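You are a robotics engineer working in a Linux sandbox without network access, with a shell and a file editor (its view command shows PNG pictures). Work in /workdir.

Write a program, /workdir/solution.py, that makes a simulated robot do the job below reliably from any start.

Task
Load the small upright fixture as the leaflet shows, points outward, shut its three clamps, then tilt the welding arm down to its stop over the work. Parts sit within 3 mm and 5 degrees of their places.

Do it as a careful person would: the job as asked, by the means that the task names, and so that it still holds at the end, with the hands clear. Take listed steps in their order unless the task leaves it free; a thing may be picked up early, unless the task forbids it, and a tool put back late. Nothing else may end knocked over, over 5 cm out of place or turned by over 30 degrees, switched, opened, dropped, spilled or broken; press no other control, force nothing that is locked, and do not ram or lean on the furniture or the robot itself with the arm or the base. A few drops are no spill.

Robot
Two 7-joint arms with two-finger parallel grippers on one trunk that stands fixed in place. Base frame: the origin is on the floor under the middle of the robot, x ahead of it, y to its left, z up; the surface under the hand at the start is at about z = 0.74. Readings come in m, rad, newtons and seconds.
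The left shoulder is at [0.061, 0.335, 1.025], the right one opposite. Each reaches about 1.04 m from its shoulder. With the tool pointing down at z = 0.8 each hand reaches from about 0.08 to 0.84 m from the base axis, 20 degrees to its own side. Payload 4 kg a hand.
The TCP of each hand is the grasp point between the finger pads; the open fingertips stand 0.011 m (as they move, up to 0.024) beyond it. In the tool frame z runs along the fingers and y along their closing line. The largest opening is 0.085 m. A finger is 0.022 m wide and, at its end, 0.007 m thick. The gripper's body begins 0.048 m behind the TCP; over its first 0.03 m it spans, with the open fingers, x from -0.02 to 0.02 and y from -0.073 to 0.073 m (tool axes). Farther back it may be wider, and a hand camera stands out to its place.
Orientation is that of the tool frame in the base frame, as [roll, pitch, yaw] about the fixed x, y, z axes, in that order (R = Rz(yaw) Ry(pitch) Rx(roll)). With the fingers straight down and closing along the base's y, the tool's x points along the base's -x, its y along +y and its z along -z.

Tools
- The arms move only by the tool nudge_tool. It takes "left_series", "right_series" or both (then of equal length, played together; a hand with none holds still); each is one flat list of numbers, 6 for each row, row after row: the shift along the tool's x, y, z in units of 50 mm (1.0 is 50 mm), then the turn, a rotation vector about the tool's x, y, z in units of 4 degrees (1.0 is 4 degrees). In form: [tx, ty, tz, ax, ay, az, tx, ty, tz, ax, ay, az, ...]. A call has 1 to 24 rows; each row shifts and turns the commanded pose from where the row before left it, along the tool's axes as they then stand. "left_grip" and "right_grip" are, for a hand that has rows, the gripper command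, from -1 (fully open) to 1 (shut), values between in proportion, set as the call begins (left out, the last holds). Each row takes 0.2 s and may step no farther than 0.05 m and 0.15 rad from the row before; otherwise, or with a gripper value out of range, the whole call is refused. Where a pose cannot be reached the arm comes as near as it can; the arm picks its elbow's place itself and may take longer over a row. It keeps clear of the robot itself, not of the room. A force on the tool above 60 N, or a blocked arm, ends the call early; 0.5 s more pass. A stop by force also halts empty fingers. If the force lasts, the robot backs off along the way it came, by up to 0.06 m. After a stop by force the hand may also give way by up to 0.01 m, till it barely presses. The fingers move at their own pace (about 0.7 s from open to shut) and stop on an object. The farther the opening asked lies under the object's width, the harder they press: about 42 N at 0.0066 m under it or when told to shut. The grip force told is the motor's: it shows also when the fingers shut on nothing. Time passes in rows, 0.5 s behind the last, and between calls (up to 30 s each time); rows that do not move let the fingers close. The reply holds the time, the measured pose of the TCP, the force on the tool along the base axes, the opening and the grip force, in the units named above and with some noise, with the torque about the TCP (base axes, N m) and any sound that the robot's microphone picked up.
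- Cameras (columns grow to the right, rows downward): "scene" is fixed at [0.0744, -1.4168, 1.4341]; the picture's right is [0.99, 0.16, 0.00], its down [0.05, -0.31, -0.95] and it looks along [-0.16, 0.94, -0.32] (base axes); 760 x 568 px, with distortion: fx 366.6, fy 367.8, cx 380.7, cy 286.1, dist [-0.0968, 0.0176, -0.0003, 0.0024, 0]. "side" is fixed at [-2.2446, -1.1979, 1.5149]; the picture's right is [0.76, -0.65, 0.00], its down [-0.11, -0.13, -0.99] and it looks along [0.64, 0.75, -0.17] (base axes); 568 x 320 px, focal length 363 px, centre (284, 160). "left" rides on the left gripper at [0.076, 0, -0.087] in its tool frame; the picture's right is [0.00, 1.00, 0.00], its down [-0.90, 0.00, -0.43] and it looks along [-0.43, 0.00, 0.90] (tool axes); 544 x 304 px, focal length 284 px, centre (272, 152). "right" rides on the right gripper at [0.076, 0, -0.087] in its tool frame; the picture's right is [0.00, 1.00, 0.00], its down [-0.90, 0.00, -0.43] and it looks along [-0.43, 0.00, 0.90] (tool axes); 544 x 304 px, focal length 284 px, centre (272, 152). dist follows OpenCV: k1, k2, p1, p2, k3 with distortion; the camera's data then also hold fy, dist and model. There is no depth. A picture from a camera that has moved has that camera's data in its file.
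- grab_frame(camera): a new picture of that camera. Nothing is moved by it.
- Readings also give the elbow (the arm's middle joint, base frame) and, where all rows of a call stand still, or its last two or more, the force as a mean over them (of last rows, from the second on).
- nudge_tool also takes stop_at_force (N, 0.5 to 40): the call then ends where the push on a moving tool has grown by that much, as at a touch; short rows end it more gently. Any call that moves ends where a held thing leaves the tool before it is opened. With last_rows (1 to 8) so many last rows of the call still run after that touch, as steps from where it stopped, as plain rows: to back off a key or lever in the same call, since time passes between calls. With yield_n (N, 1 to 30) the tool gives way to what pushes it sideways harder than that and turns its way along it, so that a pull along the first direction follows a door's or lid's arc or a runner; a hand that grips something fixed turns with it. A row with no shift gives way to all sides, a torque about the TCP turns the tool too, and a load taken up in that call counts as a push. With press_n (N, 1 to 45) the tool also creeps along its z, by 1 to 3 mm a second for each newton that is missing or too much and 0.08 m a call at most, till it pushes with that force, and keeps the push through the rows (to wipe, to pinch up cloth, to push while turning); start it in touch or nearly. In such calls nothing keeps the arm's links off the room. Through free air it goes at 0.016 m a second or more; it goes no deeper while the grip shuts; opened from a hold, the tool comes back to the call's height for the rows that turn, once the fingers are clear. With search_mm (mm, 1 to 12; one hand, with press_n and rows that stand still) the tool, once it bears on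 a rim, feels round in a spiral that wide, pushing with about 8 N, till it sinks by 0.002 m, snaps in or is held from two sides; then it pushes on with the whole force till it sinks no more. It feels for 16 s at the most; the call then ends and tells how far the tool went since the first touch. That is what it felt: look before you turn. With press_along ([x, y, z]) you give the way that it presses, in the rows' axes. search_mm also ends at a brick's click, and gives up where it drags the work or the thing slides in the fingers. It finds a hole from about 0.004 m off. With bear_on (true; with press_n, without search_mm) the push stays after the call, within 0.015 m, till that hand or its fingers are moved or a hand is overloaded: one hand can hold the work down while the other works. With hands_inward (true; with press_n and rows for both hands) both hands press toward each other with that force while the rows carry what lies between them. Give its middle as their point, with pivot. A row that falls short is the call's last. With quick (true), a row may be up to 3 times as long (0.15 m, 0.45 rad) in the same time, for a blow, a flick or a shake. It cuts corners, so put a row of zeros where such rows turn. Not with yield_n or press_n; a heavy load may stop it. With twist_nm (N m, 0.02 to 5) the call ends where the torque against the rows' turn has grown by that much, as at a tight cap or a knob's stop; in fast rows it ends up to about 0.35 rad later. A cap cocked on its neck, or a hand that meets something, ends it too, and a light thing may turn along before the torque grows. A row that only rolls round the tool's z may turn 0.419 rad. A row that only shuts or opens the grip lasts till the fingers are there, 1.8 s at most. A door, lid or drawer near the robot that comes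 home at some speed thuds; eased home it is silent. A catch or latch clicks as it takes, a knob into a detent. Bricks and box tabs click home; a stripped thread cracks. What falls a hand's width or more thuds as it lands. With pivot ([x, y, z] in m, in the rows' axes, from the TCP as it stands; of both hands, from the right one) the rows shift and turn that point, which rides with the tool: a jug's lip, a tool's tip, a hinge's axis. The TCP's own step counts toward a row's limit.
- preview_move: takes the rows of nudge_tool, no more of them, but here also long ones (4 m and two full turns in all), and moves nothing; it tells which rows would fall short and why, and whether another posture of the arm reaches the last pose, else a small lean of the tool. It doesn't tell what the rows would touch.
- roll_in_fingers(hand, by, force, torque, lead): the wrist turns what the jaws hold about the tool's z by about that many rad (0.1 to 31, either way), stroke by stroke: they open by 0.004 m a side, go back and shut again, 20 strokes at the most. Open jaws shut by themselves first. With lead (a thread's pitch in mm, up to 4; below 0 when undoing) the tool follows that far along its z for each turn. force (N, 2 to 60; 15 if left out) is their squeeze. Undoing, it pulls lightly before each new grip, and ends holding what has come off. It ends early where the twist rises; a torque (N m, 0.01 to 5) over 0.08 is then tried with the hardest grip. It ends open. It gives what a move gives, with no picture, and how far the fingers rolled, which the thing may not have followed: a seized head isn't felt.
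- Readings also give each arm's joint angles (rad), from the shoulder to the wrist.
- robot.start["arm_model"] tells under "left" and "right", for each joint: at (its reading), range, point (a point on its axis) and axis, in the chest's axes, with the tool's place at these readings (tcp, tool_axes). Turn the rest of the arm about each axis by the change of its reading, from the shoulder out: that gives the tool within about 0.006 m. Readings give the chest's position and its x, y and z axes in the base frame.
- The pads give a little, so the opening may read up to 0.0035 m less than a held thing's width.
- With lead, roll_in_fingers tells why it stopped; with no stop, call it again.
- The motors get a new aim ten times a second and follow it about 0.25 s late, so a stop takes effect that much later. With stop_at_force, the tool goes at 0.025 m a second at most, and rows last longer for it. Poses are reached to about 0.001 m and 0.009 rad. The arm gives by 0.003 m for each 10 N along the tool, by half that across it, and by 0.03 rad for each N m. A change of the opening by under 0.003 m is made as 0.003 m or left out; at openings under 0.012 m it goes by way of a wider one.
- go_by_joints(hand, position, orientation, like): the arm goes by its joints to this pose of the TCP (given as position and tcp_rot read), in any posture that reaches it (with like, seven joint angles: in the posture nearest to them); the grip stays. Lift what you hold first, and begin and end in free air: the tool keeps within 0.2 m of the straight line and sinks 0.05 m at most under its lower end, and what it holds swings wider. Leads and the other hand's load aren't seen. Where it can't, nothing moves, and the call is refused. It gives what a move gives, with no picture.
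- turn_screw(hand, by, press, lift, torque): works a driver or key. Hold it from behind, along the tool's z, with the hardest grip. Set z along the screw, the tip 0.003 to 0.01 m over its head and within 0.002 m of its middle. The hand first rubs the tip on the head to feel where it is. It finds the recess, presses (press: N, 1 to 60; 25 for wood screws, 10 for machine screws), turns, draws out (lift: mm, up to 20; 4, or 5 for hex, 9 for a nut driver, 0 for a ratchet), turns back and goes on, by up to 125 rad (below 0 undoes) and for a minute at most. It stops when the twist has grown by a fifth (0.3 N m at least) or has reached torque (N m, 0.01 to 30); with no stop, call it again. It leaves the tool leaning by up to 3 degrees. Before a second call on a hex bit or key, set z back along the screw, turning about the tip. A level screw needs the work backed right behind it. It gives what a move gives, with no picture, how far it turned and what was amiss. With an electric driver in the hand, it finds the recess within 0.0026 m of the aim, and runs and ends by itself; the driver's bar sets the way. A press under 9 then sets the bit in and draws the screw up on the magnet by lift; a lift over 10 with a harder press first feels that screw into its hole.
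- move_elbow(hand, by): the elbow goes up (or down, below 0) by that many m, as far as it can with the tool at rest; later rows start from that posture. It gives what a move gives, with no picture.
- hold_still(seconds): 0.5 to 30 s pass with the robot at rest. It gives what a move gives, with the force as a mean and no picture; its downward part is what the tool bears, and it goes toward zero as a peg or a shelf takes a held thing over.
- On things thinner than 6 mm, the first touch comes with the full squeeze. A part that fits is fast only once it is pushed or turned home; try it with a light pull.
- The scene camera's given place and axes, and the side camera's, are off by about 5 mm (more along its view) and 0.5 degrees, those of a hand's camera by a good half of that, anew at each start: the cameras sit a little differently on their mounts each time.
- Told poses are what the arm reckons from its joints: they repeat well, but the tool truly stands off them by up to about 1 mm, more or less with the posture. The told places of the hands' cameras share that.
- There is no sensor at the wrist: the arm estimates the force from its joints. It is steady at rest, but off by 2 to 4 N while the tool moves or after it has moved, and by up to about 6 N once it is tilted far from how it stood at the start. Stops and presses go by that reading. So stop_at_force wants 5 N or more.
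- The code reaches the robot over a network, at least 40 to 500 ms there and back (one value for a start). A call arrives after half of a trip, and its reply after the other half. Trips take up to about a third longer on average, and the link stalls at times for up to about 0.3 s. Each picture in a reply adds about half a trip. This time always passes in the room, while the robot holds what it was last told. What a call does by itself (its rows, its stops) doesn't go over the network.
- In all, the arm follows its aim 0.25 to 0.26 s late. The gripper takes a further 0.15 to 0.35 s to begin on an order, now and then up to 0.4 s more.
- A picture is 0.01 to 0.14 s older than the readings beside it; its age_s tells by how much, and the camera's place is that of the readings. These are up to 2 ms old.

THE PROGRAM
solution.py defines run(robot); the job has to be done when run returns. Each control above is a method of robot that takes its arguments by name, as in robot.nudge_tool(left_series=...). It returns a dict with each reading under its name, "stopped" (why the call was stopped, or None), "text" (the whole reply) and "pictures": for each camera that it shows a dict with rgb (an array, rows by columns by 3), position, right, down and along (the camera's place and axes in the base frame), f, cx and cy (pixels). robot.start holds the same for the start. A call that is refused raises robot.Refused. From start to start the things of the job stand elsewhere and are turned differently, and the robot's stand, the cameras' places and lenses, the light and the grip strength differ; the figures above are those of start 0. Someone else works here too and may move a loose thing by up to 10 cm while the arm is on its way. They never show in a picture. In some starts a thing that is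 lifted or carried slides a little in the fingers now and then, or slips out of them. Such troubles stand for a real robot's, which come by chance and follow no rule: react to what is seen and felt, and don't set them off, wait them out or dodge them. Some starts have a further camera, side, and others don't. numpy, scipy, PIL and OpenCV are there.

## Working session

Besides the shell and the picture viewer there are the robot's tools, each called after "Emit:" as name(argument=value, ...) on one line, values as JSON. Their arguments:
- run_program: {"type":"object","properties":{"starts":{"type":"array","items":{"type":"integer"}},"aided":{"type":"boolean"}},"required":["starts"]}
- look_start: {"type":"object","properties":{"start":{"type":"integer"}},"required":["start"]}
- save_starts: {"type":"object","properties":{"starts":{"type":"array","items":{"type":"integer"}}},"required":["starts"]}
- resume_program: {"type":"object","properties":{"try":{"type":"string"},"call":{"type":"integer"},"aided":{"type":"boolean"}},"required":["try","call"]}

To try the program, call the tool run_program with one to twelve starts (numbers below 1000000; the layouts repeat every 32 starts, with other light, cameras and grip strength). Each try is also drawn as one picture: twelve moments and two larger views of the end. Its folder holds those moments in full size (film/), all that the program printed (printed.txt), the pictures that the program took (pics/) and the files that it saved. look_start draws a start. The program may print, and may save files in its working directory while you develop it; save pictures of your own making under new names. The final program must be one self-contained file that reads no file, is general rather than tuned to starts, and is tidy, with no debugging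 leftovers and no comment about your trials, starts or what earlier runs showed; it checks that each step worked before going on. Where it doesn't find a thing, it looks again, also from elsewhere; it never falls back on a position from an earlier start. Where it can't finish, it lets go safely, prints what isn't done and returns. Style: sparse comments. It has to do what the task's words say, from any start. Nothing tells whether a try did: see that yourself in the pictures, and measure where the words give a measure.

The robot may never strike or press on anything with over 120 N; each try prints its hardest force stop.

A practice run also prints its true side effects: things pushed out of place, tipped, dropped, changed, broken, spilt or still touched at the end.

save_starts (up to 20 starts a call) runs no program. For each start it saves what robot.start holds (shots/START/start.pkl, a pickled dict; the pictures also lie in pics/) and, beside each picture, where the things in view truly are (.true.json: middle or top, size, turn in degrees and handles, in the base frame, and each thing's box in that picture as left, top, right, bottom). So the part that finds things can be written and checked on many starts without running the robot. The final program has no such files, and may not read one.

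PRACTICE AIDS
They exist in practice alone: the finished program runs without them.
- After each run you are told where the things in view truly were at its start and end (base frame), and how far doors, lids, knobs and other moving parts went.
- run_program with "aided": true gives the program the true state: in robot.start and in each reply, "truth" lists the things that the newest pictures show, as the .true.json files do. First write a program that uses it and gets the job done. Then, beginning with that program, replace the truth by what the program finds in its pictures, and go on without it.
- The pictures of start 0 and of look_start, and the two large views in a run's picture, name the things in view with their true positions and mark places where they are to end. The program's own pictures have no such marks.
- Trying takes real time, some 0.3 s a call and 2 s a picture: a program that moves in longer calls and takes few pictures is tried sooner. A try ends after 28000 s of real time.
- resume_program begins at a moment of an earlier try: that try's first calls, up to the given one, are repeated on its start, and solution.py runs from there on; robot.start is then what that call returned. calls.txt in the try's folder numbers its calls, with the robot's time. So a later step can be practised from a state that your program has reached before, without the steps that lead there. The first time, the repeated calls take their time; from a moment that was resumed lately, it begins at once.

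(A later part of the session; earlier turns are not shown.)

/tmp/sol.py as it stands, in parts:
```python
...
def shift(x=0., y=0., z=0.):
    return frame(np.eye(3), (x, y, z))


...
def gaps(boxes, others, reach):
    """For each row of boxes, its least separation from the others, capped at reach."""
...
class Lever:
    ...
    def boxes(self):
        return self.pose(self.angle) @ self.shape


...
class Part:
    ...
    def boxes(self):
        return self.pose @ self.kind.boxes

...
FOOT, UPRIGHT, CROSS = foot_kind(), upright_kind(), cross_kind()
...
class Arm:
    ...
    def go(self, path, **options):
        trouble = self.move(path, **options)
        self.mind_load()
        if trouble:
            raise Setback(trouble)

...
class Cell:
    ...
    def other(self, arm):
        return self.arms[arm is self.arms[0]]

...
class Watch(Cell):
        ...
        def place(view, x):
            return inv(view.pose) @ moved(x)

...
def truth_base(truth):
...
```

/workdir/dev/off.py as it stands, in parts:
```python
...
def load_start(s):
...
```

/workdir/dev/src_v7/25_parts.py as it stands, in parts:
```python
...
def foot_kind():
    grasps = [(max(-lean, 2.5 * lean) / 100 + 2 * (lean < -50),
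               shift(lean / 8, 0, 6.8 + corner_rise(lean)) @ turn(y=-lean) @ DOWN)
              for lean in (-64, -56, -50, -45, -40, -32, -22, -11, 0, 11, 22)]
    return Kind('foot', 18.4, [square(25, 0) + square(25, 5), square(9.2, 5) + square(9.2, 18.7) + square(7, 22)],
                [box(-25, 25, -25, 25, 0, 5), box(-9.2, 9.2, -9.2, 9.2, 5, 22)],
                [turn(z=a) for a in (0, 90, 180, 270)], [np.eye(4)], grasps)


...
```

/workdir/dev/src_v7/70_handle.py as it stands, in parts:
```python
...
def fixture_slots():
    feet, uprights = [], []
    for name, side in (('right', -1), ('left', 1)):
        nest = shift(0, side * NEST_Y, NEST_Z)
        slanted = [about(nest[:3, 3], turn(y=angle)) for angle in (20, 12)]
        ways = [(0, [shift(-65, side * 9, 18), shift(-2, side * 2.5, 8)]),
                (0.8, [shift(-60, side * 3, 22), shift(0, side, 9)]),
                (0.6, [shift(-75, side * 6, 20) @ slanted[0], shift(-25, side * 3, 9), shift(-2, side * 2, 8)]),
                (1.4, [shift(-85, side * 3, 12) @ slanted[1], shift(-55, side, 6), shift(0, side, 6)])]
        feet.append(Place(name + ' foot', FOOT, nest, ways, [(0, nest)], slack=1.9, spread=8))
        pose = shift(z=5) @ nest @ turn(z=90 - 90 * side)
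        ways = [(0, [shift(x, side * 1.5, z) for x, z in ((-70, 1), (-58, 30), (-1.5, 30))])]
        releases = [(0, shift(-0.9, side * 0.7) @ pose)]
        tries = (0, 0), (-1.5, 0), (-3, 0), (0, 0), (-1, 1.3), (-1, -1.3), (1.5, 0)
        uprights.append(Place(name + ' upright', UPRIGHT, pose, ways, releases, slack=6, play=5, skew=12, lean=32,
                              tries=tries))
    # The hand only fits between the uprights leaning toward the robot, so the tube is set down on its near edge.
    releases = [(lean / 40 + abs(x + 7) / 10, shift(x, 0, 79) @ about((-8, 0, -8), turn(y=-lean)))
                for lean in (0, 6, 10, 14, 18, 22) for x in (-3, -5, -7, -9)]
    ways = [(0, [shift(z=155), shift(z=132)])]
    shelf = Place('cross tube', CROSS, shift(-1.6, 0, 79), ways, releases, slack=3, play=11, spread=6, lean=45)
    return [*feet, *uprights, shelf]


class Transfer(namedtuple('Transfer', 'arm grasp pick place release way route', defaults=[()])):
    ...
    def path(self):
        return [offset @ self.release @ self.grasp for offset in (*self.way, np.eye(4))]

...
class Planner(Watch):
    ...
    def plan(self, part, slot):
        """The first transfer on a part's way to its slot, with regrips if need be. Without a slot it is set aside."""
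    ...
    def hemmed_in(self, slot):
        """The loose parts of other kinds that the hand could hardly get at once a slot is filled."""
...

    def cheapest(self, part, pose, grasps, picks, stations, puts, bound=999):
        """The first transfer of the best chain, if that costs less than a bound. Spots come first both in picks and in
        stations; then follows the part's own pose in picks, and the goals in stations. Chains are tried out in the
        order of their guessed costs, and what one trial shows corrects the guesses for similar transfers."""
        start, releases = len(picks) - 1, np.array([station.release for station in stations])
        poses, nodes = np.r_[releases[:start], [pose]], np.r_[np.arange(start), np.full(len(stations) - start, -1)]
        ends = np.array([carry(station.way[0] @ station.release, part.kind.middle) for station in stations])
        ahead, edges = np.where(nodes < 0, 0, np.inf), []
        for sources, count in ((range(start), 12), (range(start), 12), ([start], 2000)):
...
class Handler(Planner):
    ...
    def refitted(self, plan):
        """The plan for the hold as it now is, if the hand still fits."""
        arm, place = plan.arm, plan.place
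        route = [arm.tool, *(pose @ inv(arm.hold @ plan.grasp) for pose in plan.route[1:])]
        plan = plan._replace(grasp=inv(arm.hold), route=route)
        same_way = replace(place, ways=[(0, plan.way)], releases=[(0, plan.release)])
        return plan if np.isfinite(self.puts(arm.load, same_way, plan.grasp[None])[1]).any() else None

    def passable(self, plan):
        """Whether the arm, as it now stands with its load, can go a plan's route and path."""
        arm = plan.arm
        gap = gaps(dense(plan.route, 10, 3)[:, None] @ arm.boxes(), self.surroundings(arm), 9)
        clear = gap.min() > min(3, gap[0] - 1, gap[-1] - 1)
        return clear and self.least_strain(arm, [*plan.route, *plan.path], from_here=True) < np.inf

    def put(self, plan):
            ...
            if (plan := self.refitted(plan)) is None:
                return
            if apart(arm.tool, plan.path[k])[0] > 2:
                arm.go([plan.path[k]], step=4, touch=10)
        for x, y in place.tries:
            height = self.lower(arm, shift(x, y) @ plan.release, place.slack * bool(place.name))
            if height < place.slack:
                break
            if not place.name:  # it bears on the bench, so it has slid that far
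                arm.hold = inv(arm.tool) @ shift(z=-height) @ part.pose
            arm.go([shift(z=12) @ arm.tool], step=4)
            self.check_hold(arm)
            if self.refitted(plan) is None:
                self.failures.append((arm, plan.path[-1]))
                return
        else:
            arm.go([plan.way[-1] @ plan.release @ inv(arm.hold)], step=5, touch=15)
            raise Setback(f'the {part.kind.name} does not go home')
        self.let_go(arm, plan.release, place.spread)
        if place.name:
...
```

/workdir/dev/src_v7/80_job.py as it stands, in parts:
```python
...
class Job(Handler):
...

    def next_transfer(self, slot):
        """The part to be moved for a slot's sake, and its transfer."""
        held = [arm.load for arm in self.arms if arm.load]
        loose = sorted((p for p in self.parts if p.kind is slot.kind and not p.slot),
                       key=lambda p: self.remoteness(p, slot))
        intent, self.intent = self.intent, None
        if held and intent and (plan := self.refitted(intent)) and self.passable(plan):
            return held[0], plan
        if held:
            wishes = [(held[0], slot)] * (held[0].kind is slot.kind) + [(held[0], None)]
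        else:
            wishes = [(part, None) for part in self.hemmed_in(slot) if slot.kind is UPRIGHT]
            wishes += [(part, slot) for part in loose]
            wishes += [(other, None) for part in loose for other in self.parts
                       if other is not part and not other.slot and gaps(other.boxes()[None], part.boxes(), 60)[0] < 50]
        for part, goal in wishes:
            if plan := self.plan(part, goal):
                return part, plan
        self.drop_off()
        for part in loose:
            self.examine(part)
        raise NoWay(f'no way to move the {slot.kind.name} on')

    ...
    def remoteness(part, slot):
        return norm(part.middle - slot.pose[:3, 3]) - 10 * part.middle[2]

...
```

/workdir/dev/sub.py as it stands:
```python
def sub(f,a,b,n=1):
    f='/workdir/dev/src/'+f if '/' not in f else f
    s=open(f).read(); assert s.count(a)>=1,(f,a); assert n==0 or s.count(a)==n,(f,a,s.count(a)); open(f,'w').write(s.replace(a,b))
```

```bash
cd /workdir; sed -n 200,341p dev/src/50_plan.py; cat dev/src/60_watch.py
```

```text
                    guess = lattice.length(here, there) * (1 + loaded * (here[2] + there[2]) / 150) / 400
                    heapq.heappush(heap, entry(guess, cost, way + [there], q, strain, 'guessed'))
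            for q, strain, stage in steps:
                able = np.isfinite(strain)
                if able.any():
                    heapq.heappush(heap, entry(0, cost, way, q[able], strain[able], stage))
        return None

    def drive(self, arm, poses):
        """Follows some poses, feeling its way wherever they run close to something.
        The grip on a dangling load is checked once that has been raised, lest it be dragged along."""
        obstacles, near = (self.obstacles()[:-1], 10) if arm.load is None else (self.obstacles(), 14)
        legs = [(b, gaps(dense([a, b], 10, 3)[:, None] @ arm.boxes(), obstacles, 15).min() < near,
                 arm.dangling and b[2, 3] > a[2, 3] + 1) for a, b in zip(poses, poses[1:]) if max(apart(a, b)) > 0.1]
        for (tight, _), group in itertools.groupby(legs, key=lambda leg: leg[1:]):
            path = [leg[0] for leg in group]
            if tight:
                arm.go(path, step=10, touch=16)
            else:
                arm.go(path, step=32 if arm.load is None else 6 if arm.dangling else 20)

    def travel(self, arm, path, then=()):
        """Brings an empty hand to the start of a path, in a posture that can follow it and, if possible, go on."""
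        self.park(self.other(arm))
        self.arrive(arm, [*path, *then] if then and self.postures(arm, [*path, *then]) else path)

    def arrive(self, arm, path):
        for _ in range(6):
            postures = self.postures(arm, path)
            route = postures and self.route(arm, arm.joints[None], arm.tool, path)
            log('   route', route and (round(route.cost, 2), round(route.strain, 2), len(route.poses)), postures and round(postures[0][0], 2))  # DEV
            awkward = postures and (not route or route.strain > postures[0][0] + 1)
            if awkward and (swing := self.swing_over(arm, path, postures)):
                way_out, stops, way_in = swing
                self.drive(arm, way_out)
                if all(arm.swing(stop) for stop in stops):
                    return self.drive(arm, way_in)
            elif route:
                return self.drive(arm, route.poses)
            else:
                break
        raise NoWay('no way to the next pose')

    def exits(self, arm, q, pose, obstacles, boxes):
        """Ways for the hand's boxes from a pose, held in posture q, out into free air, with their last postures."""
        least = min(4, gaps((pose @ boxes)[None], obstacles, 9)[0] - 1)
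        margin = min(0.05, arm.chain.margin(q) - 0.02)
        links = min(10, gaps(arm.links(q[None])[1], obstacles, 15)[0] - 3)
        heap, seen, found = [(0, 0, 0, [pose], q)], set(), []
        while heap and len(seen) < 900:
            _, _, cost, way, q = heapq.heappop(heap)
            here = way[-1]
            if gaps((here @ boxes)[None], obstacles, 30)[0] >= 29 and all(apart(here, end)[0] > 70 for end in found):
                found.append(here)
                yield straightened(way), q
            steps = [shift(*d) for d in (*np.eye(3) * 25, *np.eye(3)[:2] * -25, here[:3, 2] * -25)]
            if here[2, 2] > -0.97:
                steps.append(about(here[:3, 3], turn(*10 * unit(np.cross(here[:3, 2], (0, 0, -1))))))
            for step in steps:
                poses = dense([here, step @ here], 7, 2.6)[1:]
                key = (*(poses[-1, :3, 3] / 15).round(), round(20 * poses[-1, 2, 2]))
                gap = gaps(poses[:, None] @ boxes, obstacles, 30) if key not in seen else None
                if gap is None or gap.min() < least or not self.in_reach(arm, poses[-1:]):
                    continue
                seen.add(key)
                path, miss = arm.chain.follow(q[None], inv(arm.base) @ poses[1::2])
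                end = path[:, -1]
                if (miss[0] < 0.004 and arm.chain.margin(end)[0] > margin
                        and gaps(arm.links(end)[1], obstacles, 15)[0] > links):
                    total = cost + 1 + 2 * np.mean((1 - gap / 30) ** 3)
                    heapq.heappush(heap, (total + (30 - gap[-1]) / 8, len(seen), total, way + [poses[-1]], end[0]))

    def swing_over(self, arm, path, postures):
        """A change of posture: the way out into free air, the stops for the joints, and the way in to the path."""
        obstacles, boxes = self.surroundings(arm), arm.boxes()
        ways_out = list(itertools.islice(self.exits(arm, arm.joints, arm.tool, obstacles, boxes), 3))
        for _, posture in postures[:5]:
            for way_in, goal in itertools.islice(self.exits(arm, posture, path[0], obstacles, boxes), 2):
                for way_out, q in ways_out:
                    stops = self.joint_path(arm, q, goal, obstacles)
                    if stops is not None:
                        return way_out, stops, way_in[::-1]
        return None

    def joint_path(self, arm, start, goal, obstacles):
        """Stops along a free way in joint space: two random trees grow toward each other, then corners are cut."""
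        def line(a, b, step):
            return np.linspace(a, b, 2 + int((np.abs(b - a) * (1, 1, 1, 1, 1, 1, 0.4)).max() / step))

        def clearance(q):
            tools, links = arm.links(q)
            ahead = 100 + (inv(arm.base) @ tools)[:, 0, 3]
            refused = np.min([np.full(len(q), 45.), *(60 * norm(q - bad, axis=1) for bad in arm.refused)], 0)
            hand = gaps(tools[:, None] @ arm.boxes(), obstacles, 45)
            return np.min([hand, gaps(links, obstacles, 20) + 20, ahead, refused], 0)

        ends = np.array([start, goal])
        at_ends = np.maximum(clearance(ends) - 6, (-99, 10))

        def free(a, b):
            for q in (line(a, b, 0.3), line(a, b, 0.04)):
                needed = (at_ends + 30 * norm(q[:, None] - ends, axis=2)).min(1).clip(None, 35)
                if (clearance(q) < needed).any():
                    return False
            return True

        def split(a, b):
            points = arm.links(np.linspace(a, b, 7))[0][:, :3, 3]
            bow = norm(points - np.linspace(points[0], points[-1], 7), axis=1).max()
            return [b] if bow < 35 and len(line(a, b, 0.9)) < 3 else split(a, (a + b) / 2) + split((a + b) / 2, b)

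        trees, stops = [[[start]], [[goal]]], [start, goal] if free(start, goal) else None
        for attempt in range(160 if stops is None and free(goal, goal) else 0):
            grown, other = trees[attempt % 2], trees[1 - attempt % 2]
            aim = start + self.random.random() * (goal - start) + self.random.normal(0, 0.25 + attempt / 200, 7)
            aim = np.clip(aim, arm.chain.range[:, 0] + 0.15, arm.chain.range[:, 1] - 0.15)
            branch = min(grown, key=lambda b: norm(b[-1] - aim))
            q = branch[-1] + (aim - branch[-1]) * min(1, 1.2 / norm(aim - branch[-1]))
            if free(branch[-1], q):
                grown.append(branch + [q])
                facing = min(other, key=lambda b: norm(b[-1] - q))
                if free(q, facing[-1]):
                    stops = (grown[-1] + facing[::-1])[::1 - 2 * (attempt % 2)]
                    break
        if stops is None:
            return None
        path = [start]
        while len(stops) > 1:
            stops = stops[next(k for k in range(len(stops) - 1, 0, -1) if k == 1 or free(stops[0], stops[k])):]
            path += split(path[-1], stops[0])
        return path[1:]

    def draw_back(self):
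        """Takes an empty hand away from whatever it may be touching."""
        for arm in self.arms:
            if not arm.parked and not arm.load and gaps((arm.tool @ arm.boxes())[None], self.obstacles(), 20)[0] < 19:
                arm.move([backed(arm.tool, CLEAR)], step=4, touch=10)

    def park(self, arm):
        if not arm.parked:
            self.arrive(arm, [arm.base @ shift(230, arm.side * 680, 1200) @ turn(z=arm.side * 35) @ DOWN])
            arm.parked = True
# ---------------------------------------------------------------- finding things

BENCH_GRID = Grid(-260, 460, -380, 500, 2)
ROUND = [(-90, -90, 0), (-90, 110, 0), (110, -150, 90), (110, 260, -70), (150, -60, 150), (260, 280, 0),
         (150, 120, -140), (-90, 0, 80), (-90, 0, -80), (280, -150, 60), (-60, 300, 0), (-60, -220, 0)]


class Watch(Cell):
    """Keeps the model of the cell in step with what the hand cameras show."""

    def __init__(self, robot):
        super().__init__(robot)
        self.free, self.arms_in_use = None, []

    def snap(self, arm):
        arm.rest()
        view = View(arm, arm.call('grab_frame', camera=arm.name)['pictures'][arm.name])
        keep_shot(self, view)  # DEV
        if arm.calibrated:
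            self.register(view)
        return view

    def blockers(self, but=None):
        loads = [arm.load.boxes() for arm in self.arms if arm.load not in (None, but)]
        return np.concatenate([self.things([but]), LEAFLETS, *loads])

    def calibrate(self, arm, views):
        """Fits the fixture's place and the camera's seat on the gripper to views of the fixture and the fingers."""
        def fixture(x, k):
            return inv(twist(x) @ arm.mean_base @ views[k].told @ twist(x[12 + 6 * k:]) @ twist(x[6:]))

        fingers = [Sighting(view.within(np.ones_like(view.usable)), PAD_EDGES, lambda x: inv(arm.mount @ twist(x[6:])))
                   for view in views]
        sightings = fingers + [Sighting(view, FIXTURE_EDGES, lambda x, k=k: fixture(x, k), self.blockers())
                               for k, view in enumerate(views)]
        spread = np.r_[15, 15, 1.5, 0.08, 0.08, 3, 3, 3, 5, 0.4, 0.4, 0.4,
                       (0.3, 0.3, 0.3, 0.05, 0.05, 0.05) * len(views)]
        seats = []
        for seat in itertools.product((0, -4, 4), (0, -4, 4), (0, -6, 6, -12, 12)):
            x = align(fingers[:1], spread[:12], (6, 4, 2.5, 1.5), np.r_[np.zeros(6), seat, 0, 0, 0])
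            seats.append((fingers[0].support, np.pad(x, (0, 6 * len(views)))))
        quality, x = 0, max(seats, key=lambda item: item[0])[1]
        for attempt in range(10):
            guess = x + bool(attempt) * self.random.normal(0, np.minimum(spread, 5)) * (np.arange(len(x)) < 6)
            guess = align(sightings, spread, (12, 9, 7, 6, 5, 4, 3, 2, 1.5, 1.5), guess)
            if support(sightings) > quality:
                quality, x = support(sightings), guess
            if quality > 0.82 or quality > 0.72 and attempt > 2:
                break
        log('calibrate', arm.name, attempt, round(quality, 2), x[:6], x[6:12], [(s.count, round(s.support, 2)) for s in sightings])  # DEV
        if quality > 0.6:
            arm.base = arm.mean_base = twist(x) @ arm.mean_base
            arm.lens, arm.calibrated = twist(x[6:]), True
            for view in views:
                self.register(view)
            arm.wood = np.median([self.wood_colour(view) for view in views])
            if not self.other(arm).calibrated:
                self.other(arm).base = self.other(arm).mean_base = arm.mean_base

    def register(self, view):
        """Learns more about the arm's bias from the fixture's edges in a view, as a Kalman filter does."""
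        arm, leverage, fits = view.arm, view.leverage, []
        arm.doubt[:6, :6] += np.diag(np.repeat((0.25, 0.04), 3) ** 2)
        root, trust = np.linalg.cholesky(leverage @ arm.doubt @ leverage.T), 0.6

        def fixture(x):
            return inv(arm.mean_base @ view.told @ twist(leverage @ arm.bias + root @ x) @ arm.lens)

        for reaches in ((3, 2, 1.5), (9, 7, 5, 4, 3, 2, 1.5)):
            sighting = Sighting(view, FIXTURE_EDGES, fixture, self.blockers())
            fits.append((align([sighting], np.full(6, trust), reaches), sighting))
        x, sighting = max(fits, key=lambda fit: fit[1].weight * fit[1].support - fit[0] @ fit[0])
        log('register', leverage @ arm.bias + root @ x, sighting.count, round(sighting.support, 2), [(round(s.support, 2), round(norm(x), 1)) for x, s in fits])  # DEV
        if sighting.count > 40 and sighting.support > 0.5:
            slopes, gain = trust * sighting.slopes(x), arm.doubt @ leverage.T @ inv(root).T
            left = inv(np.eye(6) + sighting.support * slopes.T @ slopes)
            arm.bias, arm.doubt = arm.bias + gain @ x, arm.doubt - gain @ (np.eye(6) - left) @ gain.T
        view.nudge = leverage @ arm.bias
        arm.reckon()

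    def open_pixels(self, view, but=None):
        """The pixels in which neither the hand nor the fixture or a part in it stands."""
        fixed = [t.boxes() for t in (*self.clamps, self.welder, *self.parts)
                 if t is not but and getattr(t, 'slot', True)]
        return view.usable & ~view.cover([carry(b, CORNERS) for b in np.concatenate([FIXTURE, *fixed])], 2)

    def wood_colour(self, view):
        middle = (np.abs(view.ground()[..., :2] - (20, 20)) < (180, 300)).all(2)
        return np.percentile(view.warm[middle & self.open_pixels(view)], 60)

    def metal(self, view):
        """1 where a picture shows bare metal, -1 where it shows the bench, 0 where it cannot tell."""
        telling = self.open_pixels(view) & (brink(view.ground()) > 0)
        return ((view.arm.wood - 0.25 - view.warm) / 0.1).clip(-1, 1) * telling

    @staticmethod
    def outline_match(kind, pose, views, metal):
        """How well a lying part's top shows as metal with bench around it, 1 at best; its sides mirror the bench."""
        solids = [carry(pose, solid) for solid in kind.solids]
        top = solids[0][solids[0][:, 2] > solids[0][:, 2].max() - 1]
        inside = np.concatenate([e[view.cover([top])] for view, e in zip(views, metal)])
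        around = np.concatenate([e[view.cover(solids, 4) & ~view.cover(solids, 1)] for view, e in zip(views, metal)])
        return (inside.sum() / max(np.count_nonzero(inside), 30) - around.sum() / max(np.count_nonzero(around), 30)) / 2

    def fit_part(self, part, pose, views, spread, reaches, shade=0.3):
        """Refines a part's pose; spread is along and about the world's axes at the part's middle."""
        middle = carry(pose, part.kind.middle)

        def moved(x):
            return about(middle, twist(x)) @ pose

        def place(view, x):
            return inv(view.pose) @ moved(x)

        blockers = np.concatenate([inv(pose) @ self.blockers(part), part.kind.shades])
        sightings = [Sighting(view, part.kind.edges, partial(place, view), blockers, shade) for view in views]
        x = align(sightings, spread, reaches)
        return Match(moved(x), sightings)

    @staticmethod
    def hull(views, metal, height):
        """A map of the bench at some height: 1 where the views show metal, -1 where they show the bench."""
        layers = np.array([view.flatten(e, BENCH_GRID, height) for view, e in zip(views, metal)])
        return (layers.sum(0) / np.maximum((np.abs(layers) > 0.05).sum(0), 1)).astype(np.float32)

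    def footprints(self, views, metal, kind, count=6):
        """The best places for a rectangle of metal, as large as a lying part, with bench around it."""
        length, width, height = np.ptp(carry(kind.rests[0], kind.solids[0]), axis=0).round().astype(int)
        hull, length = self.hull(views, metal, height), length - 12 * (kind is UPRIGHT)
        cell, size, found = BENCH_GRID.cell, 580, []
        for yaw in range(0, 90 if length == width else 180, 4):
            warp = cv2.getRotationMatrix2D((hull.shape[1] / 2, hull.shape[0] / 2), -yaw, 1)
            warp[:, 2] += size / 2 - np.array(hull.shape[::-1]) / 2
            turned = cv2.warpAffine(hull, warp, (size, size))

            def total(image, margin):
                window = ((width + margin) // cell | 1, (length + margin) // cell | 1)
                return cv2.boxFilter(image, -1, window, normalize=False)

            known = (np.abs(turned) > 0.05).astype(np.float32)
            area = length * width / cell ** 2
            inside = total(turned, -3) / np.maximum(total(known, -3), 0.5 * area)
            ring = np.maximum(total(known, 14) - total(known, 2), (length + width) * 1.5)
            around = (total(turned, 14) - total(turned, 2)) / ring
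            score = (inside - around) / 2
            for i, j in np.argwhere((score > 0.62) & (score == cv2.dilate(score, np.ones((9, 9))))):
                column, row = cv2.invertAffineTransform(warp) @ (j, i, 1)
                found.append((score[i, j], BENCH_GRID.origin + cell * np.array([row, column]), yaw))
        best = []
        for score, place, yaw in sorted(found, key=lambda item: -item[0]):
            if len(best) < count and on_bench(place) and all(norm(place - pose[:2, 3]) > 30 for pose in best):
                best.append(shift(*place) @ turn(z=yaw))
        return best

    def find_lying(self, views, kinds, least=1.1):
        """Parts of these kinds that the views show lying on the bench with some least sureness, the surest first."""
        metal, found = [self.metal(view) for view in views], []
        for kind in kinds:
            probe = Part(kind, np.eye(4))
            for place in self.footprints(views, metal, kind):
                poses = [place @ rest for rest in kind.rests]
                fits = [self.fit_part(probe, pose, views, (8, 8, 0.3, 0.2, 0.2, 5), (6, 4, 2.5, 1.5)) for pose in poses]
                rated = [(self.outline_match(kind, fit.pose, views, metal) + 0.3 * fit.support, fit) for fit in fits]
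                sureness, fit = max(rated, key=lambda item: item[0])
                log('   cand', kind.name, pp(fit.pose), [(round(r[0] - 0.3 * r[1].support, 2), round(r[1].support, 2)) for r in rated], round(fit.weight))  # DEV
                if sureness > least and fit.support > 0.35 and fit.weight > 9:
                    found.append((sureness, Part(kind, fit.pose)))
        return [part for _, part in sorted(found, key=lambda item: -item[0])]

    def unexplained(self, view):
        """The pixels that neither the hand nor an edge of anything known takes up."""
        to_camera, known = inv(view.pose), self.blockers()
        marks = np.zeros(view.size[::-1], np.uint8)
        for edges, pose in [(FIXTURE_EDGES, np.eye(4)), *((part.kind.edges, part.pose) for part in self.parts)]:
            points, ways, _ = view.edge_samples(edges, to_camera @ pose, inv(pose) @ known)
            ends = [view.project(carry(to_camera @ pose, points + k * ways)).round().astype(int) for k in (-5, 5)]
            for a, b in zip(*ends):
                cv2.line(marks, a, b, 1, 4)
        busy = [FITTINGS, *(thing.boxes() for thing in (*self.clamps, self.welder))]
        return (marks == 0) & view.usable & ~view.cover([carry(b, CORNERS) for b in np.concatenate(busy)], 1)

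    def find_astray(self, views, lost, seats):
        """A lost part by its edges: near some seats, standing on the bench, lying on the base plate or propped up."""
        kind, probe = lost.kind, Part(lost.kind, lost.pose)
        places = Grid(-130, 130, -130, 130, 4).level(0).reshape(-1, 3) + lost.middle * (1, 1, 0)
        overhang = np.ptp(kind.points, axis=0).max() / 2
        on_plate = places[(np.abs(places - (8, 0, 0)) < np.add((48, 170, 1), overhang)).all(1)]
        groups = [nearby(Part(kind, seat), 12) for seat in seats]
        groups.append(strewn(shift(z=5) @ kind.rests[0], on_plate, range(0, 90 if kind is FOOT else 180, 5)))
        groups += [strewn(np.eye(4), places, range(0, 360, 18))] * (kind is UPRIGHT)
        others = [carry(part.pose, solid) for part in self.parts for solid in part.kind.solids]
        metal = [self.metal(view) * ~view.cover(others, 2) for view in views]
        groups += [propped(kind, place) for place in self.footprints(views, metal, kind, 2)]
        views, fits = [view.within(self.unexplained(view)) for view in views], []
        for poses in groups:
            poses = poses[gaps(poses[:, None] @ kind.boxes, FIXTURE, 0) > -3.5] if len(poses) else poses
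            if not len(poses):
                continue
            borne, whole = sum(view.scan(kind.edges, inv(view.pose) @ poses) for view in views)
            for pose in leaders(poses, borne - whole / 2, kind.points, 3, 10):
                fits += [self.fit_part(probe, way, views, (4, 4, 2, 3, 3, 4), (4, 2.5, 1.5), 0.7)
                         for way in ways_of(kind, pose)]
        best = heapq.nlargest(1, fits, key=lambda fit: fit.evidence)
        log('   astray', [(pp(fit.pose), round(fit.support, 2)) for fit in best], sorted(round(f.evidence) for f in fits)[::-1][:12])  # DEV
        return [Part(kind, fit.pose) for fit in best if fit.evidence > 3]
```

```bash
cd /workdir; cat dev/src/65_look.py
```

```text
    def look(self, arm, points, distance, heading=0., like=None, then=(), but=None, elevation=68):
        """A picture of some points from about a distance and a heading, or with the hand turned about as in 'like';
        if possible in a posture that can go on through the poses in 'then'."""
        points = np.atleast_2d(points)
        middle, blockers, obstacles = points.mean(0), self.blockers(but), self.obstacles()
        wanted = [] if like is None else [(like @ arm.mount)[:3, :3]]
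        wanted += [(turn(z=heading + a) @ turn(y=e - 65) @ DOWN @ arm.mount)[:3, :3]
                   for a in range(0, 360, 30) for e in (elevation, elevation - 17, elevation + 17)]
        options = []
        for axes, far in itertools.product(wanted, (1, 1.25, 0.85, 1.6, 2)):
            camera = frame(axes, middle) @ turn(x=-7) @ shift(z=-distance * far)
            seen = carry(inv(camera), points)
            framed = (np.abs(seen[:, :2] / seen[:, 2:] - (0, -0.12)) < (0.85, 0.38)).all(1)
            seen = framed & ~hidden(points, camera[:3, 3], blockers)
            cost = apart(frame(axes), frame(wanted[0]))[1] / 90 + 2 * abs(far - 1) + 5 * (1 - seen.mean())
            options.append((cost, camera @ inv(arm.mount)))
        options.sort(key=lambda option: option[0])
        tools = (tool for _, tool in options if gaps((tool @ hand_boxes(round(OPEN)))[None], obstacles, 25)[0] >= 24
                 and self.postures(arm, [tool], planning=True))
        for tool in itertools.islice(tools, 3):
            try:
                self.travel(arm, [tool], then)
            except Setback:
                self.draw_back()
                continue
            if arm.width < OPEN - 3:
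                arm.grip(OPEN)
            return self.snap(arm)
        raise NoWay('no place to look from')

    def look_with_either(self, points, distance, **options):
        """The same with the working hand or, if that cannot get there, with the other."""
        *others, last = sorted(self.arms_in_use, key=lambda arm: arm.parked)
        for arm in others:
            with suppress(NoWay):
                return self.look(arm, points, distance, **options)
        return self.look(last, points, distance, **options)

    def find_fixture(self):
        """Ties both arms and their cameras to the fixture; returns the views that were taken for it."""
        views = [View(arm, self.robot.start['pictures'][arm.name]) for arm in self.arms]
        pose, score = spot_fixture(views, self.clamps)
        for yaw, arm in itertools.product((0, 30, -30), self.arms):
            if score > 0.65:
                break
            arm.move([arm.base @ shift(*arm.told[:2, 3], 1230) @ turn(z=yaw) @ DOWN])
            views.append(self.snap(arm))
            pose, score = spot_fixture(views, self.clamps)
        if score < 0.45:
            raise Missing('the fixture was not found')
        for arm in self.arms:
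            arm.base = arm.mean_base = inv(pose) @ arm.base
        for arm in self.arms[::-1]:
            for k, (x, y, heading) in enumerate(((0, 60, 15), (60, 150, 75), (0, 0, 0), (0, 40, 40))):
                if not arm.calibrated:
                    with suppress(NoWay):
                        views.append(self.look(arm, (x, arm.side * y, 30), 440, -arm.side * heading))
                    if k:
                        self.calibrate(arm, [view for view in views if view.arm is arm])
        self.arms_in_use = [arm for arm in self.arms if arm.calibrated]
        if not self.arms_in_use:
            raise Missing('the fixture could not be made out')
        return [view for view in views if view.arm.calibrated]

    def map_bench(self, views):
        """Marks where the bench is bare, but for the parts, and what else stands on it."""
        odd = []
        for view in views:
            known = self.open_pixels(view) & ~view.cover([carry(b, CORNERS) for p in self.parts for b in p.boxes()], 3)
            odd.append(np.where(np.abs(view.warm - view.arm.wood - 0.07) > 0.33, 1., -1.) * known)
        self.free = self.hull(views, odd, 0) < -0.5
        for part in self.parts:
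            offsets = carry(inv(part.pose), BENCH_GRID.level(part.middle[2])) - part.kind.middle
            self.free |= (np.abs(offsets) < np.ptp(part.kind.points, axis=0) / 2 + 25).all(2)
        self.free &= on_bench(BENCH_GRID.points)
        tops = ((self.hull(views, odd, 18) > 0.4) & on_bench(BENCH_GRID.points)).astype(np.uint8)
        boxes = [BEYOND]
        for outline in cv2.findContours(cv2.morphologyEx(tops, cv2.MORPH_OPEN, np.ones((6, 6))), cv2.RETR_EXTERNAL,
                                        cv2.CHAIN_APPROX_SIMPLE)[0]:
            columns, rows = outline[:, 0].T
            centre, (a, b), yaw = cv2.minAreaRect(BENCH_GRID.points[rows, columns].astype(np.float32))
            boxes.append(shift(*centre) @ turn(z=yaw) @ box(-a / 2 - 2, a / 2 + 2, -b / 2 - 2, b / 2 + 2, 0, 25))
        self.clutter = np.array(boxes)
        log('clutter', [(b[:2, 3].round(), norm(b[:3, :2], axis=0).round()) for b in boxes[1:]])  # DEV

    def missing(self):
        return [kind for kind, count in NEEDED.items() if sum(part.kind is kind for part in self.parts) < count]

    def adopt(self, parts):
        for part in parts:
            taken = np.concatenate([LEAFLETS, *(other.boxes() for other in self.parts)])
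            if part.kind in self.missing() and gaps(part.boxes()[None], taken, 1)[0] > -4:
                self.parts.append(part)
                self.clutter = self.clutter[gaps(self.clutter, part.boxes(), 1) > -4]
                log('part', part.kind.name, pp(part.pose), log_truth(self, part))  # DEV

    def survey(self, views, stops, distance=400, elevation=68, within=np.inf):
        """Looks at some stops (x, y, heading) on the bench, and adds to the views, until all the parts have turned up
        within some distance of a stop."""
        self.tag = 'survey'  # DEV
        for x, y, heading in stops:
            if self.missing():
                with suppress(NoWay):
                    views.append(self.look_with_either((x, y, 0), distance, heading=heading, elevation=elevation))
                    for some in (views, views[-1:])[len(views) < 2:]:
                        found = self.find_lying(some, self.missing())
                        self.adopt(part for part in found if norm(part.middle[:2] - (x, y)) < within)

    def find_parts(self, views):
        self.adopt(self.find_lying(views, self.missing()))
        self.survey(views, ROUND)
        for some in [views, *([view] for view in views)]:
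            self.adopt(self.find_lying(some, self.missing(), 0.85))
        if self.missing():
            raise Missing(f'the {self.missing()[0].name} was not found')

    def find_again(self, lost, seats):
        """Looks for a part, first round where it was last and at some seats that it may have dropped into."""
        x, y, _ = lost.middle
        side = math.copysign(1, -y)
        rounds = (([(x, y, 0), (x, y, 70 * side)], 400, 68), ([(x, y, 30), (x, y, -30)], 320, 48),
                  ([(x + 80, y, 110 * side), (x, y, -70 * side)], 340, 60))
        views = []
        for stops, distance, elevation in rounds:
            self.survey(views, stops, distance, elevation, 220)
            for part in self.find_astray(views[-3:], lost, seats) if views and self.missing() else ():
                self.adopt([part])
                try:
                    self.examine(part)
                except Setback:
                    self.parts = [other for other in self.parts if other is not part]
        try:
            self.find_parts(views)
        except Missing:  # it may lie where it has pushed another away
            self.parts = [part for part in self.parts if part.slot or part.middle[2] > 15]
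            self.find_parts(views)

    def locate(self, part, views, reach, tilt=0.3, shade=0.3, glimpse=False, least=0.5):
        """Finds a part anew within reach of where it is thought to be; unless it is a glimpse, whichever way round.
        Tells how well the views bear it out."""
        kind, middle = part.kind, part.middle
        lying = not glimpse and not part.slot and middle[2] < 20
        metal = [self.metal(view) for view in views] if lying else None

        def silhouette(fit):
            return max(0, self.outline_match(kind, fit.pose, views, metal) - 0.85) if lying else 0

        def merit(fit):
            loyalty = (2 + 8 * part.examined) * (apart(fit.pose, part.pose)[1] < 30)
            distance = norm(carry(fit.pose, kind.middle) - middle)
            return fit.evidence + 250 * silhouette(fit) + loyalty - 3 * distance / reach

        ways = [part.pose] if glimpse else ways_of(kind, part.pose)
        poses = np.concatenate([nearby(Part(kind, way), reach) for way in ways])
        borne, whole = sum(view.within(self.open_pixels(view, part)).scan(kind.edges, inv(view.pose) @ poses)
                           for view in views)
        spread = (reach / 4, reach / 4, tilt, tilt, tilt, reach / 4)
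        fits = [self.fit_part(part, pose, views, spread, (4, 2.5, 1.5), shade)
                for pose in [part.pose, *leaders(poses, borne - whole / 2, kind.points, 10)]]
        fit = max(fits, key=merit)
        log('locate', kind.name, change(part.pose, fit.pose), round(fit.support, 2), round(fit.weight), [round(f.evidence) for f in fits], round(silhouette(fit), 2), end=' ')  # DEV
        part.pose = fit.pose
        log(pp(part.pose), log_truth(self, part))  # DEV
        sureness = fit.support + silhouette(fit)
        if fit.evidence < -3 if glimpse else sureness < least:
            raise Lost(part)
        return sureness

    def inspect(self, arm, part, like, then):
        """Takes a good look at a loose part before the hand closes in on it."""
        self.tag = 'inspect ' + part.kind.name  # DEV
        view = self.look(arm, part.outline(), part.viewing_distance(), like=like, then=then, but=part)
        before = part.pose
        doubtful = self.locate(part, [view], 12, least=0.42) < 0.6
        if (doubtful or part.mitre_down or apart(before, part.pose)[1] > 30) and not part.examined:
            self.examine(part, view)

    def examine(self, part, *views):
        """Takes a close look at a part from two sides, without assuming that it lies level."""
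        self.tag = 'examine ' + part.kind.name  # DEV
        look = partial(self.look_with_either, part.outline(), part.viewing_distance(), but=part, elevation=45)
        along = math.degrees(math.atan2(part.pose[1, 2], part.pose[0, 2]))
        headings = (along + 20, along + 200) if part.mitre_down else (25, -25)
        self.locate(part, [*views, *(look(heading=heading) for heading in headings)], 8, tilt=2, shade=0.7)
        part.examined = True

    def check_hold(self, arm):
        """Measures how the load sits in the fingers."""
        arm.mind_load()
        self.tag = 'hold ' + arm.load.kind.name  # DEV
        before = arm.hold  # DEV
        arm.hold, arm.down = self.fit_hold(arm, self.snap(arm)), -arm.tool[2, :3]
        arm.load.pose = arm.tool @ arm.hold
        log('hold', (carry(arm.hold @ inv(before), PADS) - PADS), change(before, arm.hold)[3:], log_truth(self, arm.load))  # DEV
        arm.mind_load()

    @staticmethod
    def fit_hold(arm, view):
        """A load can slide downward between the pads and turn about their closing line."""
        kind, to_camera = arm.load.kind, inv(arm.mount @ arm.lens)

        def fitted(hold):
            sighting = Sighting(view, kind.edges, lambda x: to_camera @ about(PADS, twist(x)) @ hold, kind.shades, 0.7)
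            x = align([sighting], (1.5, 0.3, 1.5, 0.3, 1.5, 0.3), (4, 3, 2, 1.5))
            return Match(about(PADS, twist(x)) @ hold, [sighting])

        def merit(fit):
            slide = carry(fit.pose @ inv(arm.hold), PADS) - PADS
            sunk, pivot = max(0, *downs @ slide), apart(arm.hold, fit.pose)[1]
            return fit.evidence - sunk / 5 - (slide @ slide - sunk ** 2) / 3 - pivot / 3 + 2 * (fit is fits[0])

        downs = unit(np.array([arm.down, -arm.tool[2, :3], arm.down - arm.tool[2, :3]]) * (1, 0, 1))
        slides = np.array([down * slide + np.cross(down, (0, side, 0))
                           for down in downs for slide in np.arange(-3, 31, 1.5) for side in (-3.6, -1.8, 0, 1.8, 3.6)])
        pivots = np.arange(-24, 25, 2)
        turned = [about(PADS, turn(y=a)) @ arm.hold for a in pivots]
        holds = (np.array([shift(*slide) for slide in slides])[:, None] @ turned).reshape(-1, 4, 4)
        odds = np.add.outer(norm(slides, axis=1), 2 * np.abs(pivots)).ravel() / 200
        borne, whole = view.scan(kind.edges, to_camera @ holds)
        fits = [fitted(hold) for hold in [arm.hold, *leaders(holds, borne / (whole + 2) - odds, kind.points, 10, 3)]]
        log('   fits', [(round(merit(f)), round(f.support, 1)) for f in fits])  # DEV
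        return max(fits, key=merit).pose

    def lever_angle(self, arm, lever):
        """Looks where a lever's coloured grip stands."""
        self.tag = 'after ' + lever.name  # DEV
        angles = np.arange(-15, lever.travel + 16)
        points = np.array([carry(lever.pose(a), [(lever.radius + r, 0, 0) for r in range(-9, 10, 3)]) for a in angles])
        view = self.look(arm, points[15:-15:8, 3], 170 + lever.radius, like=arm.tool, but=lever)
        pixels = view.project(carry(inv(view.pose), points)).astype(np.float32)
        shown = cv2.remap(view.colour(lever.colour).astype(np.float32), pixels, None, cv2.INTER_LINEAR).mean(1)
        shown *= np.abs(angles - angles[shown.argmax()]) < 700 / lever.radius
        log('lever', lever.name, round(shown.max(), 2), np.average(angles, weights=shown + 1e-9).round(1), lever_now(self))  # DEV
        if shown.max() < 0.3:
            raise Setback(f'the {lever.name} is not to be seen')
        return float(np.average(angles, weights=shown).clip(0, lever.travel))
```

```bash
cd /workdir; export OMP_NUM_THREADS=1 OPENBLAS_NUM_THREADS=1; python - <<'E'
import sys; sys.path.insert(0,'dev')
from sub import sub
sub('25_parts.py',"(-64, -56, -50, -45, -40, -32, -22, -11, 0, 11, 22)]","(-64, -56, -50, -45, -40, -32, -22, -11, 0, 11, 22, 27)]")
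sub('70_handle.py',"for angle in (20, 12)]","for angle in (20, 12, 10, 5)]")
sub('70_handle.py',"""shift(-55, side, 6), shift(0, side, 6)])]""","""shift(-55, side, 6), shift(0, side, 6)]),
                (1.6, [shift(-70, 0, 20) @ slanted[2], shift(-52, 0, 8) @ slanted[3], shift(-25, 0, 5.5),
                       shift(z=5.5)])]""")
E
timeout 500 python -W ignore dev/tgrid.py 01 0; cat > /tmp/pos.py <<'E'
import sys; sys.path.insert(0,'/workdir/dev')
from fake import *
for st in range(32):
    r=load_start(st); B=inv(truth_base(r.truth)); print(st,B[:2,3].round(),round(np.degrees(np.arctan2(B[1,0],B[0,0]))),end=' | ')
E
NOBUILD=1 python -W ignore /tmp/pos.py
```

```text
      335     385     435     485     535     585     635     685    
  205 r3 r4 | r2 r4 | r2 r3 | r2 r2 | r2 r2 | r2 r2 | l2 r2 | l2 l2 |
  155 r4 r4 | r3 r3 | r2 r2 | r2 r2 | r2 r2 | r2 r2 | l2 r2 | l2 l2 |
  105 r4 r2 | r3 r2 | r2 r2 | r2 r2 | l2 r2 | l2 r2 | l2 r2 | l2 l2 |
   55 l4 r3 | l3 r2 | l2 r2 | l2 r2 | l2 r2 | l2 r2 | l2 r2 | l2 l2 |
    5 l4 r4 | l3 r3 | l2 r2 | l2 r2 | l2 r2 | l2 r2 | l2 l2 | l2 l2 |
  -45 l3 r4 | l2 r3 | l2 r2 | l2 r2 | l2 r2 | l2 l2 | l2 l2 | r2 l2 |
  -95 l2 l4 | l2 l3 | l2 l2 | l2 l2 | l2 l2 | l2 l2 | l2 l2 | r2 l2 |
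 -145 l4 l4 | l3 l3 | l2 l2 | l2 l2 | l2 l2 | l2 l2 | l2 l2 | r2 l2 |
 -195 l4 l4 | l4 l2 | l3 l2 | l2 l2 | l2 l2 | l2 l2 | l2 l2 | r2 l2 |
 -245 -- l2 | l4 l2 | l3 l2 | l2 l2 | l2 l2 | l3 l2 | r3 l2 | r2 r2 |
 -295 -- l3 | -- l2 | l5 l2 | r6 l2 | r4 l2 | r4 l2 | r3 l2 | r2 r2 |
 -345 -- l4 | -- l4 | -- l3 | r6 l2 | r4 l2 | r4 l2 | r3 l2 | r2 r2 |
 -395 -- -- | -- l4 | -- l3 | r5 l2 | r4 l2 | r3 l3 | r2 r3 | r2 r2 |
 -445 -- -- | -- -- | r5 l5 | r4 r6 | r3 r4 | r2 r4 | r2 r3 | r2 r2 |
 -495 r6 -- | r6 -- | r4 -- | r3 r6 | r2 r4 | r2 r4 | r2 r3 | r1 r2 |
0 [385. -95.] 0 | 1 [385. -95.] 0 | 2 [ 535. -395.] 0 | 3 [435. -45.] 0 | 4 [385. -45.] 0 | 5 [485. -95.] 0 | 6 [485.   5.] 0 | 7 [385. -45.] 0 | 8 [523. -92.] -45 | 9 [585. -45.] 0 | 10 [535. -45.] 0 | 11 [385. -45.] 0 | 12 [435.   5.] 0 | 13 [435. -45.] 0 | 14 [485. -45.] 0 | 15 [ 435. -145.] 0 | 16 [485. -45.] 0 | 17 [535. -45.] 0 | 18 [ 585. -345.] 0 | 19 [535. -95.] 0 | 20 [585. -45.] 0 | 21 [485. -95.] 0 | 22 [585. -45.] 0 | 23 [ 485. -345.] 0 | 24 [435.   5.] 0 | 25 [535.  55.] 0 | 26 [385. -45.] 0 | 27 [0. 0.] 0 | 28 [435. -45.] 0 | 29 [535. -95.] 0 | 30 [435. -45.] 0 | 31 [385.  55.] 0 | 
```

```bash
cd /workdir; export OMP_NUM_THREADS=1 OPENBLAS_NUM_THREADS=1; python - <<'E'
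import sys; sys.path.insert(0,'dev')
from sub import sub
sub('70_handle.py',"""            if not place.name:  # it bears on the bench, so it has slid that far
                arm.hold = inv(arm.tool) @ shift(z=-height) @ part.pose
            arm.go([shift(z=12) @ arm.tool], step=4)
""","""            if not place.name:  # it bears on the bench, so it has slid that far
                arm.hold, height = inv(arm.tool) @ shift(z=-height) @ part.pose, 0
            arm.go([shift(z=np.clip(plan.way[-1][2, 3] - height, 3.5, 12)) @ arm.tool], step=4)
""")
sub('80_job.py','''    def next_transfer(self, slot):
        """The part to be moved for a slot's sake, and its transfer."""
        held = [arm.load for arm in self.arms if arm.load]
        loose = sorted((p for p in self.parts if p.kind is slot.kind and not p.slot),
                       key=lambda p: self.remoteness(p, slot))
        intent, self.intent = self.intent, None
        if held and intent and (plan := self.refitted(intent)) and self.passable(plan):
            return held[0], plan
        if held:
            wishes = [(held[0], slot)] * (held[0].kind is slot.kind) + [(held[0], None)]
        else:
            wishes = [(part, None) for part in self.hemmed_in(slot) if slot.kind is UPRIGHT]
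            wishes += [(part, slot) for part in loose]
            wishes += [(other, None) for part in loose for other in self.parts
                       if other is not part and not other.slot and gaps(other.boxes()[None], part.boxes(), 60)[0] < 50]
        for part, goal in wishes:
''','''    def next_transfer(self, slot):
        """The part to be moved for a slot's sake, and its transfer."""
        held = [arm.load for arm in self.arms if arm.load]
        loose = sorted((p for p in self.parts if p.kind is slot.kind and not p.slot),
                       key=lambda p: self.remoteness(p, slot))
        intent, self.intent = self.intent, None
        if held and intent and (plan := self.refitted(intent)) and self.passable(plan):
            return held[0], plan
        if held:
            wishes = [(held[0], slot)] * (held[0].kind is slot.kind) + [(held[0], None)]
        else:
            wishes = itertools.chain([(part, None) for part in self.hemmed_in(slot) if slot.kind is UPRIGHT],
                                     [(part, slot) for part in loose],
                                     ((other, None) for part in loose for other in self.in_the_way(part, slot)))
        for part, goal in wishes:
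''')
sub('70_handle.py','''    def cheapest(self, part, pose, grasps''','''    def in_the_way(self, part, slot):
        """The loose parts that lie close to a part, if it could be brought to its slot without them."""
        parts = self.parts
        near = [p for p in parts if p is not part and not p.slot and gaps(p.boxes()[None], part.boxes(), 60)[0] < 50]
        self.parts = [p for p in parts if p not in near]
        try:
            return near if near and self.plan(part, slot) else []
        finally:
            self.parts = parts

    def cheapest(self, part, pose, grasps''')
E
timeout 280 python -W ignore dev/fake.py 23 -v | cut -c1-170 | grep -v "trial\|searched" | head -80
```

```text
  2.1    hemmed [0.25 0.25 0.25]
  6.5    chain 21 [('right', array([  0., -75.,  30.]), 12.1)]
  6.5 PICK right foot right right foot 0 [  92.  -133.8   33.1] [ -0. -27. 114.] [  0.  -75.2  29.8] [ -0.  -0. -90.]
  7.3 PUT right foot right right foot 0 [  92.  -133.8   33.1] [ -0. -27. 114.] [  0.  -75.2  29.8] [ -0.  -0. -90.]
  7.4 slot right foot [0. 0. 0.] 0.0
  7.6    hemmed [0.25 0.25 0.25]
 17.7    chain 132 [('right', array([-100.,  148.,    0.]), 11.1), ('left', array([ 0., 75., 30.]), 5.6)]
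 17.7 PICK left foot right None 0 [ 176.8 -136.8   32.4] [ 0. 11. 93.] [-100.  148.    0.] [-0. -0.  0.]
 18.5 PUT left foot right None 0 [ 176.8 -136.8   32.4] [ 0. 11. 93.] [-100.  148.    0.] [-0. -0.  0.]
 18.8    hemmed [0.25 0.25 0.25]
 19.2    chain 11 [('left', array([ 0., 75., 30.]), 5.6)]
 19.2 PICK left foot left left foot 0 [-111.3  148.    31.5] [ -0.  45. 180.] [ 0.  75.2 29.8] [-0. -0.  0.]
 20.8 PUT left foot left left foot 0 [-111.3  148.    31.5] [ -0.  45. 180.] [ 0.  75.2 29.8] [-0. -0.  0.]
 20.9 slot left foot [-0. -0.  0.] 0.0
 21.1    hemmed [0.25]
 25.6    chain 45 [('right', array([140., 180.,   0.]), 5.9), ('right', array([ -1., -76.,  35.]), 7.9)]
 25.6 PICK right upright right None 0 [ 85.1 199.8  28.2] [-0. 15. -4.] [140. 180.   0.] [ -0.  -0. -60.]
 27.4 PUT right upright right None 0 [ 85.1 199.8  28.2] [-0. 15. -4.] [140. 180.   0.] [ -0.  -0. -60.]
 27.7    hemmed [0.25]
 28.5    chain 20 [('right', array([ -1., -76.,  35.]), 7.4)]
 28.5 PICK right upright right right upright 0 [143.  174.8 161.6] [ -0.  -0. 120.] [ -0.9 -75.9  34.8] [ -0.  -0. 180.]
 31.1 PUT right upright right right upright 0 [143.  174.8 161.6] [ -0.  -0. 120.] [ -0.9 -75.9  34.8] [ -0.  -0. 180.]
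 31.3 slot right upright [-0.9 -0.7  0. ] 0.0
 31.4    hemmed [0.25]
 34.3    chain 22 [('right', array([-20., 260.,   0.]), 4.4), ('right', array([-1., 76., 35.]), 4.0)]
 34.3 PICK left upright right None 0 [ -4.8 315.   28.5] [  -0.  -28. -180.] [-20. 260.   0.] [ -0.  -0. -30.]
 36.0 PUT left upright right None 0 [ -4.8 315.   28.5] [  -0.  -28. -180.] [-20. 260.   0.] [ -0.  -0. -30.]
 36.2    hemmed [0.25]
 36.5    chain 10 [('right', array([-1., 76., 35.]), 4.1)]
 36.5 PICK left upright right left upright 0 [-25.2 263.  161.6] [ -0.  -0. -30.] [-0.9 75.9 34.8] [-0. -0.  0.]
 38.0 PUT left upright right left upright 0 [-25.2 263.  161.6] [ -0.  -0. -30.] [-0.9 75.9 34.8] [-0. -0.  0.]
 38.1 slot left upright [-0.9  0.7  0. ] 0.0
 38.1    hemmed []
 41.9    chain 52 [('right', array([-11.,   0.,  81.]), 7.8)]
 41.9 PICK cross tube right cross tube 0 [-118.1   60.4   33.2] [  0.   8. 105.] [-10.6   0.   81.4] [   0.   22. -180.]
 42.7 PUT cross tube right cross tube 0 [-118.1   60.4   33.2] [  0.   8. 105.] [-10.6   0.   81.4] [   0.   22. -180.]
 42.8 slot cross tube [-8.98 -0.    0.  ] 0.0
 43.7 slot cross tube [-8.98 -0.    0.  ] 0.0
 43.7 slot left upright [-0.9  0.7  0. ] 0.0
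 43.7 slot right upright [-0.9 -0.7  0. ] 0.0
 49.0 slot right upright [0. 0. 0.] 0.0
 49.0 slot left upright [0. 0. 0.] 0.0
 49.0 slot cross tube [0. 0. 0.] 0.0
tilt the welding arm: out of reach
 50.8 SETBACK out of reach 
 52.0 felt 57.999999999999716
23 parts 5 t=697 calls=279 swings=34 pics=61 cpu=52 r> r_ l> r_ r> r_ r> r> ! 
```

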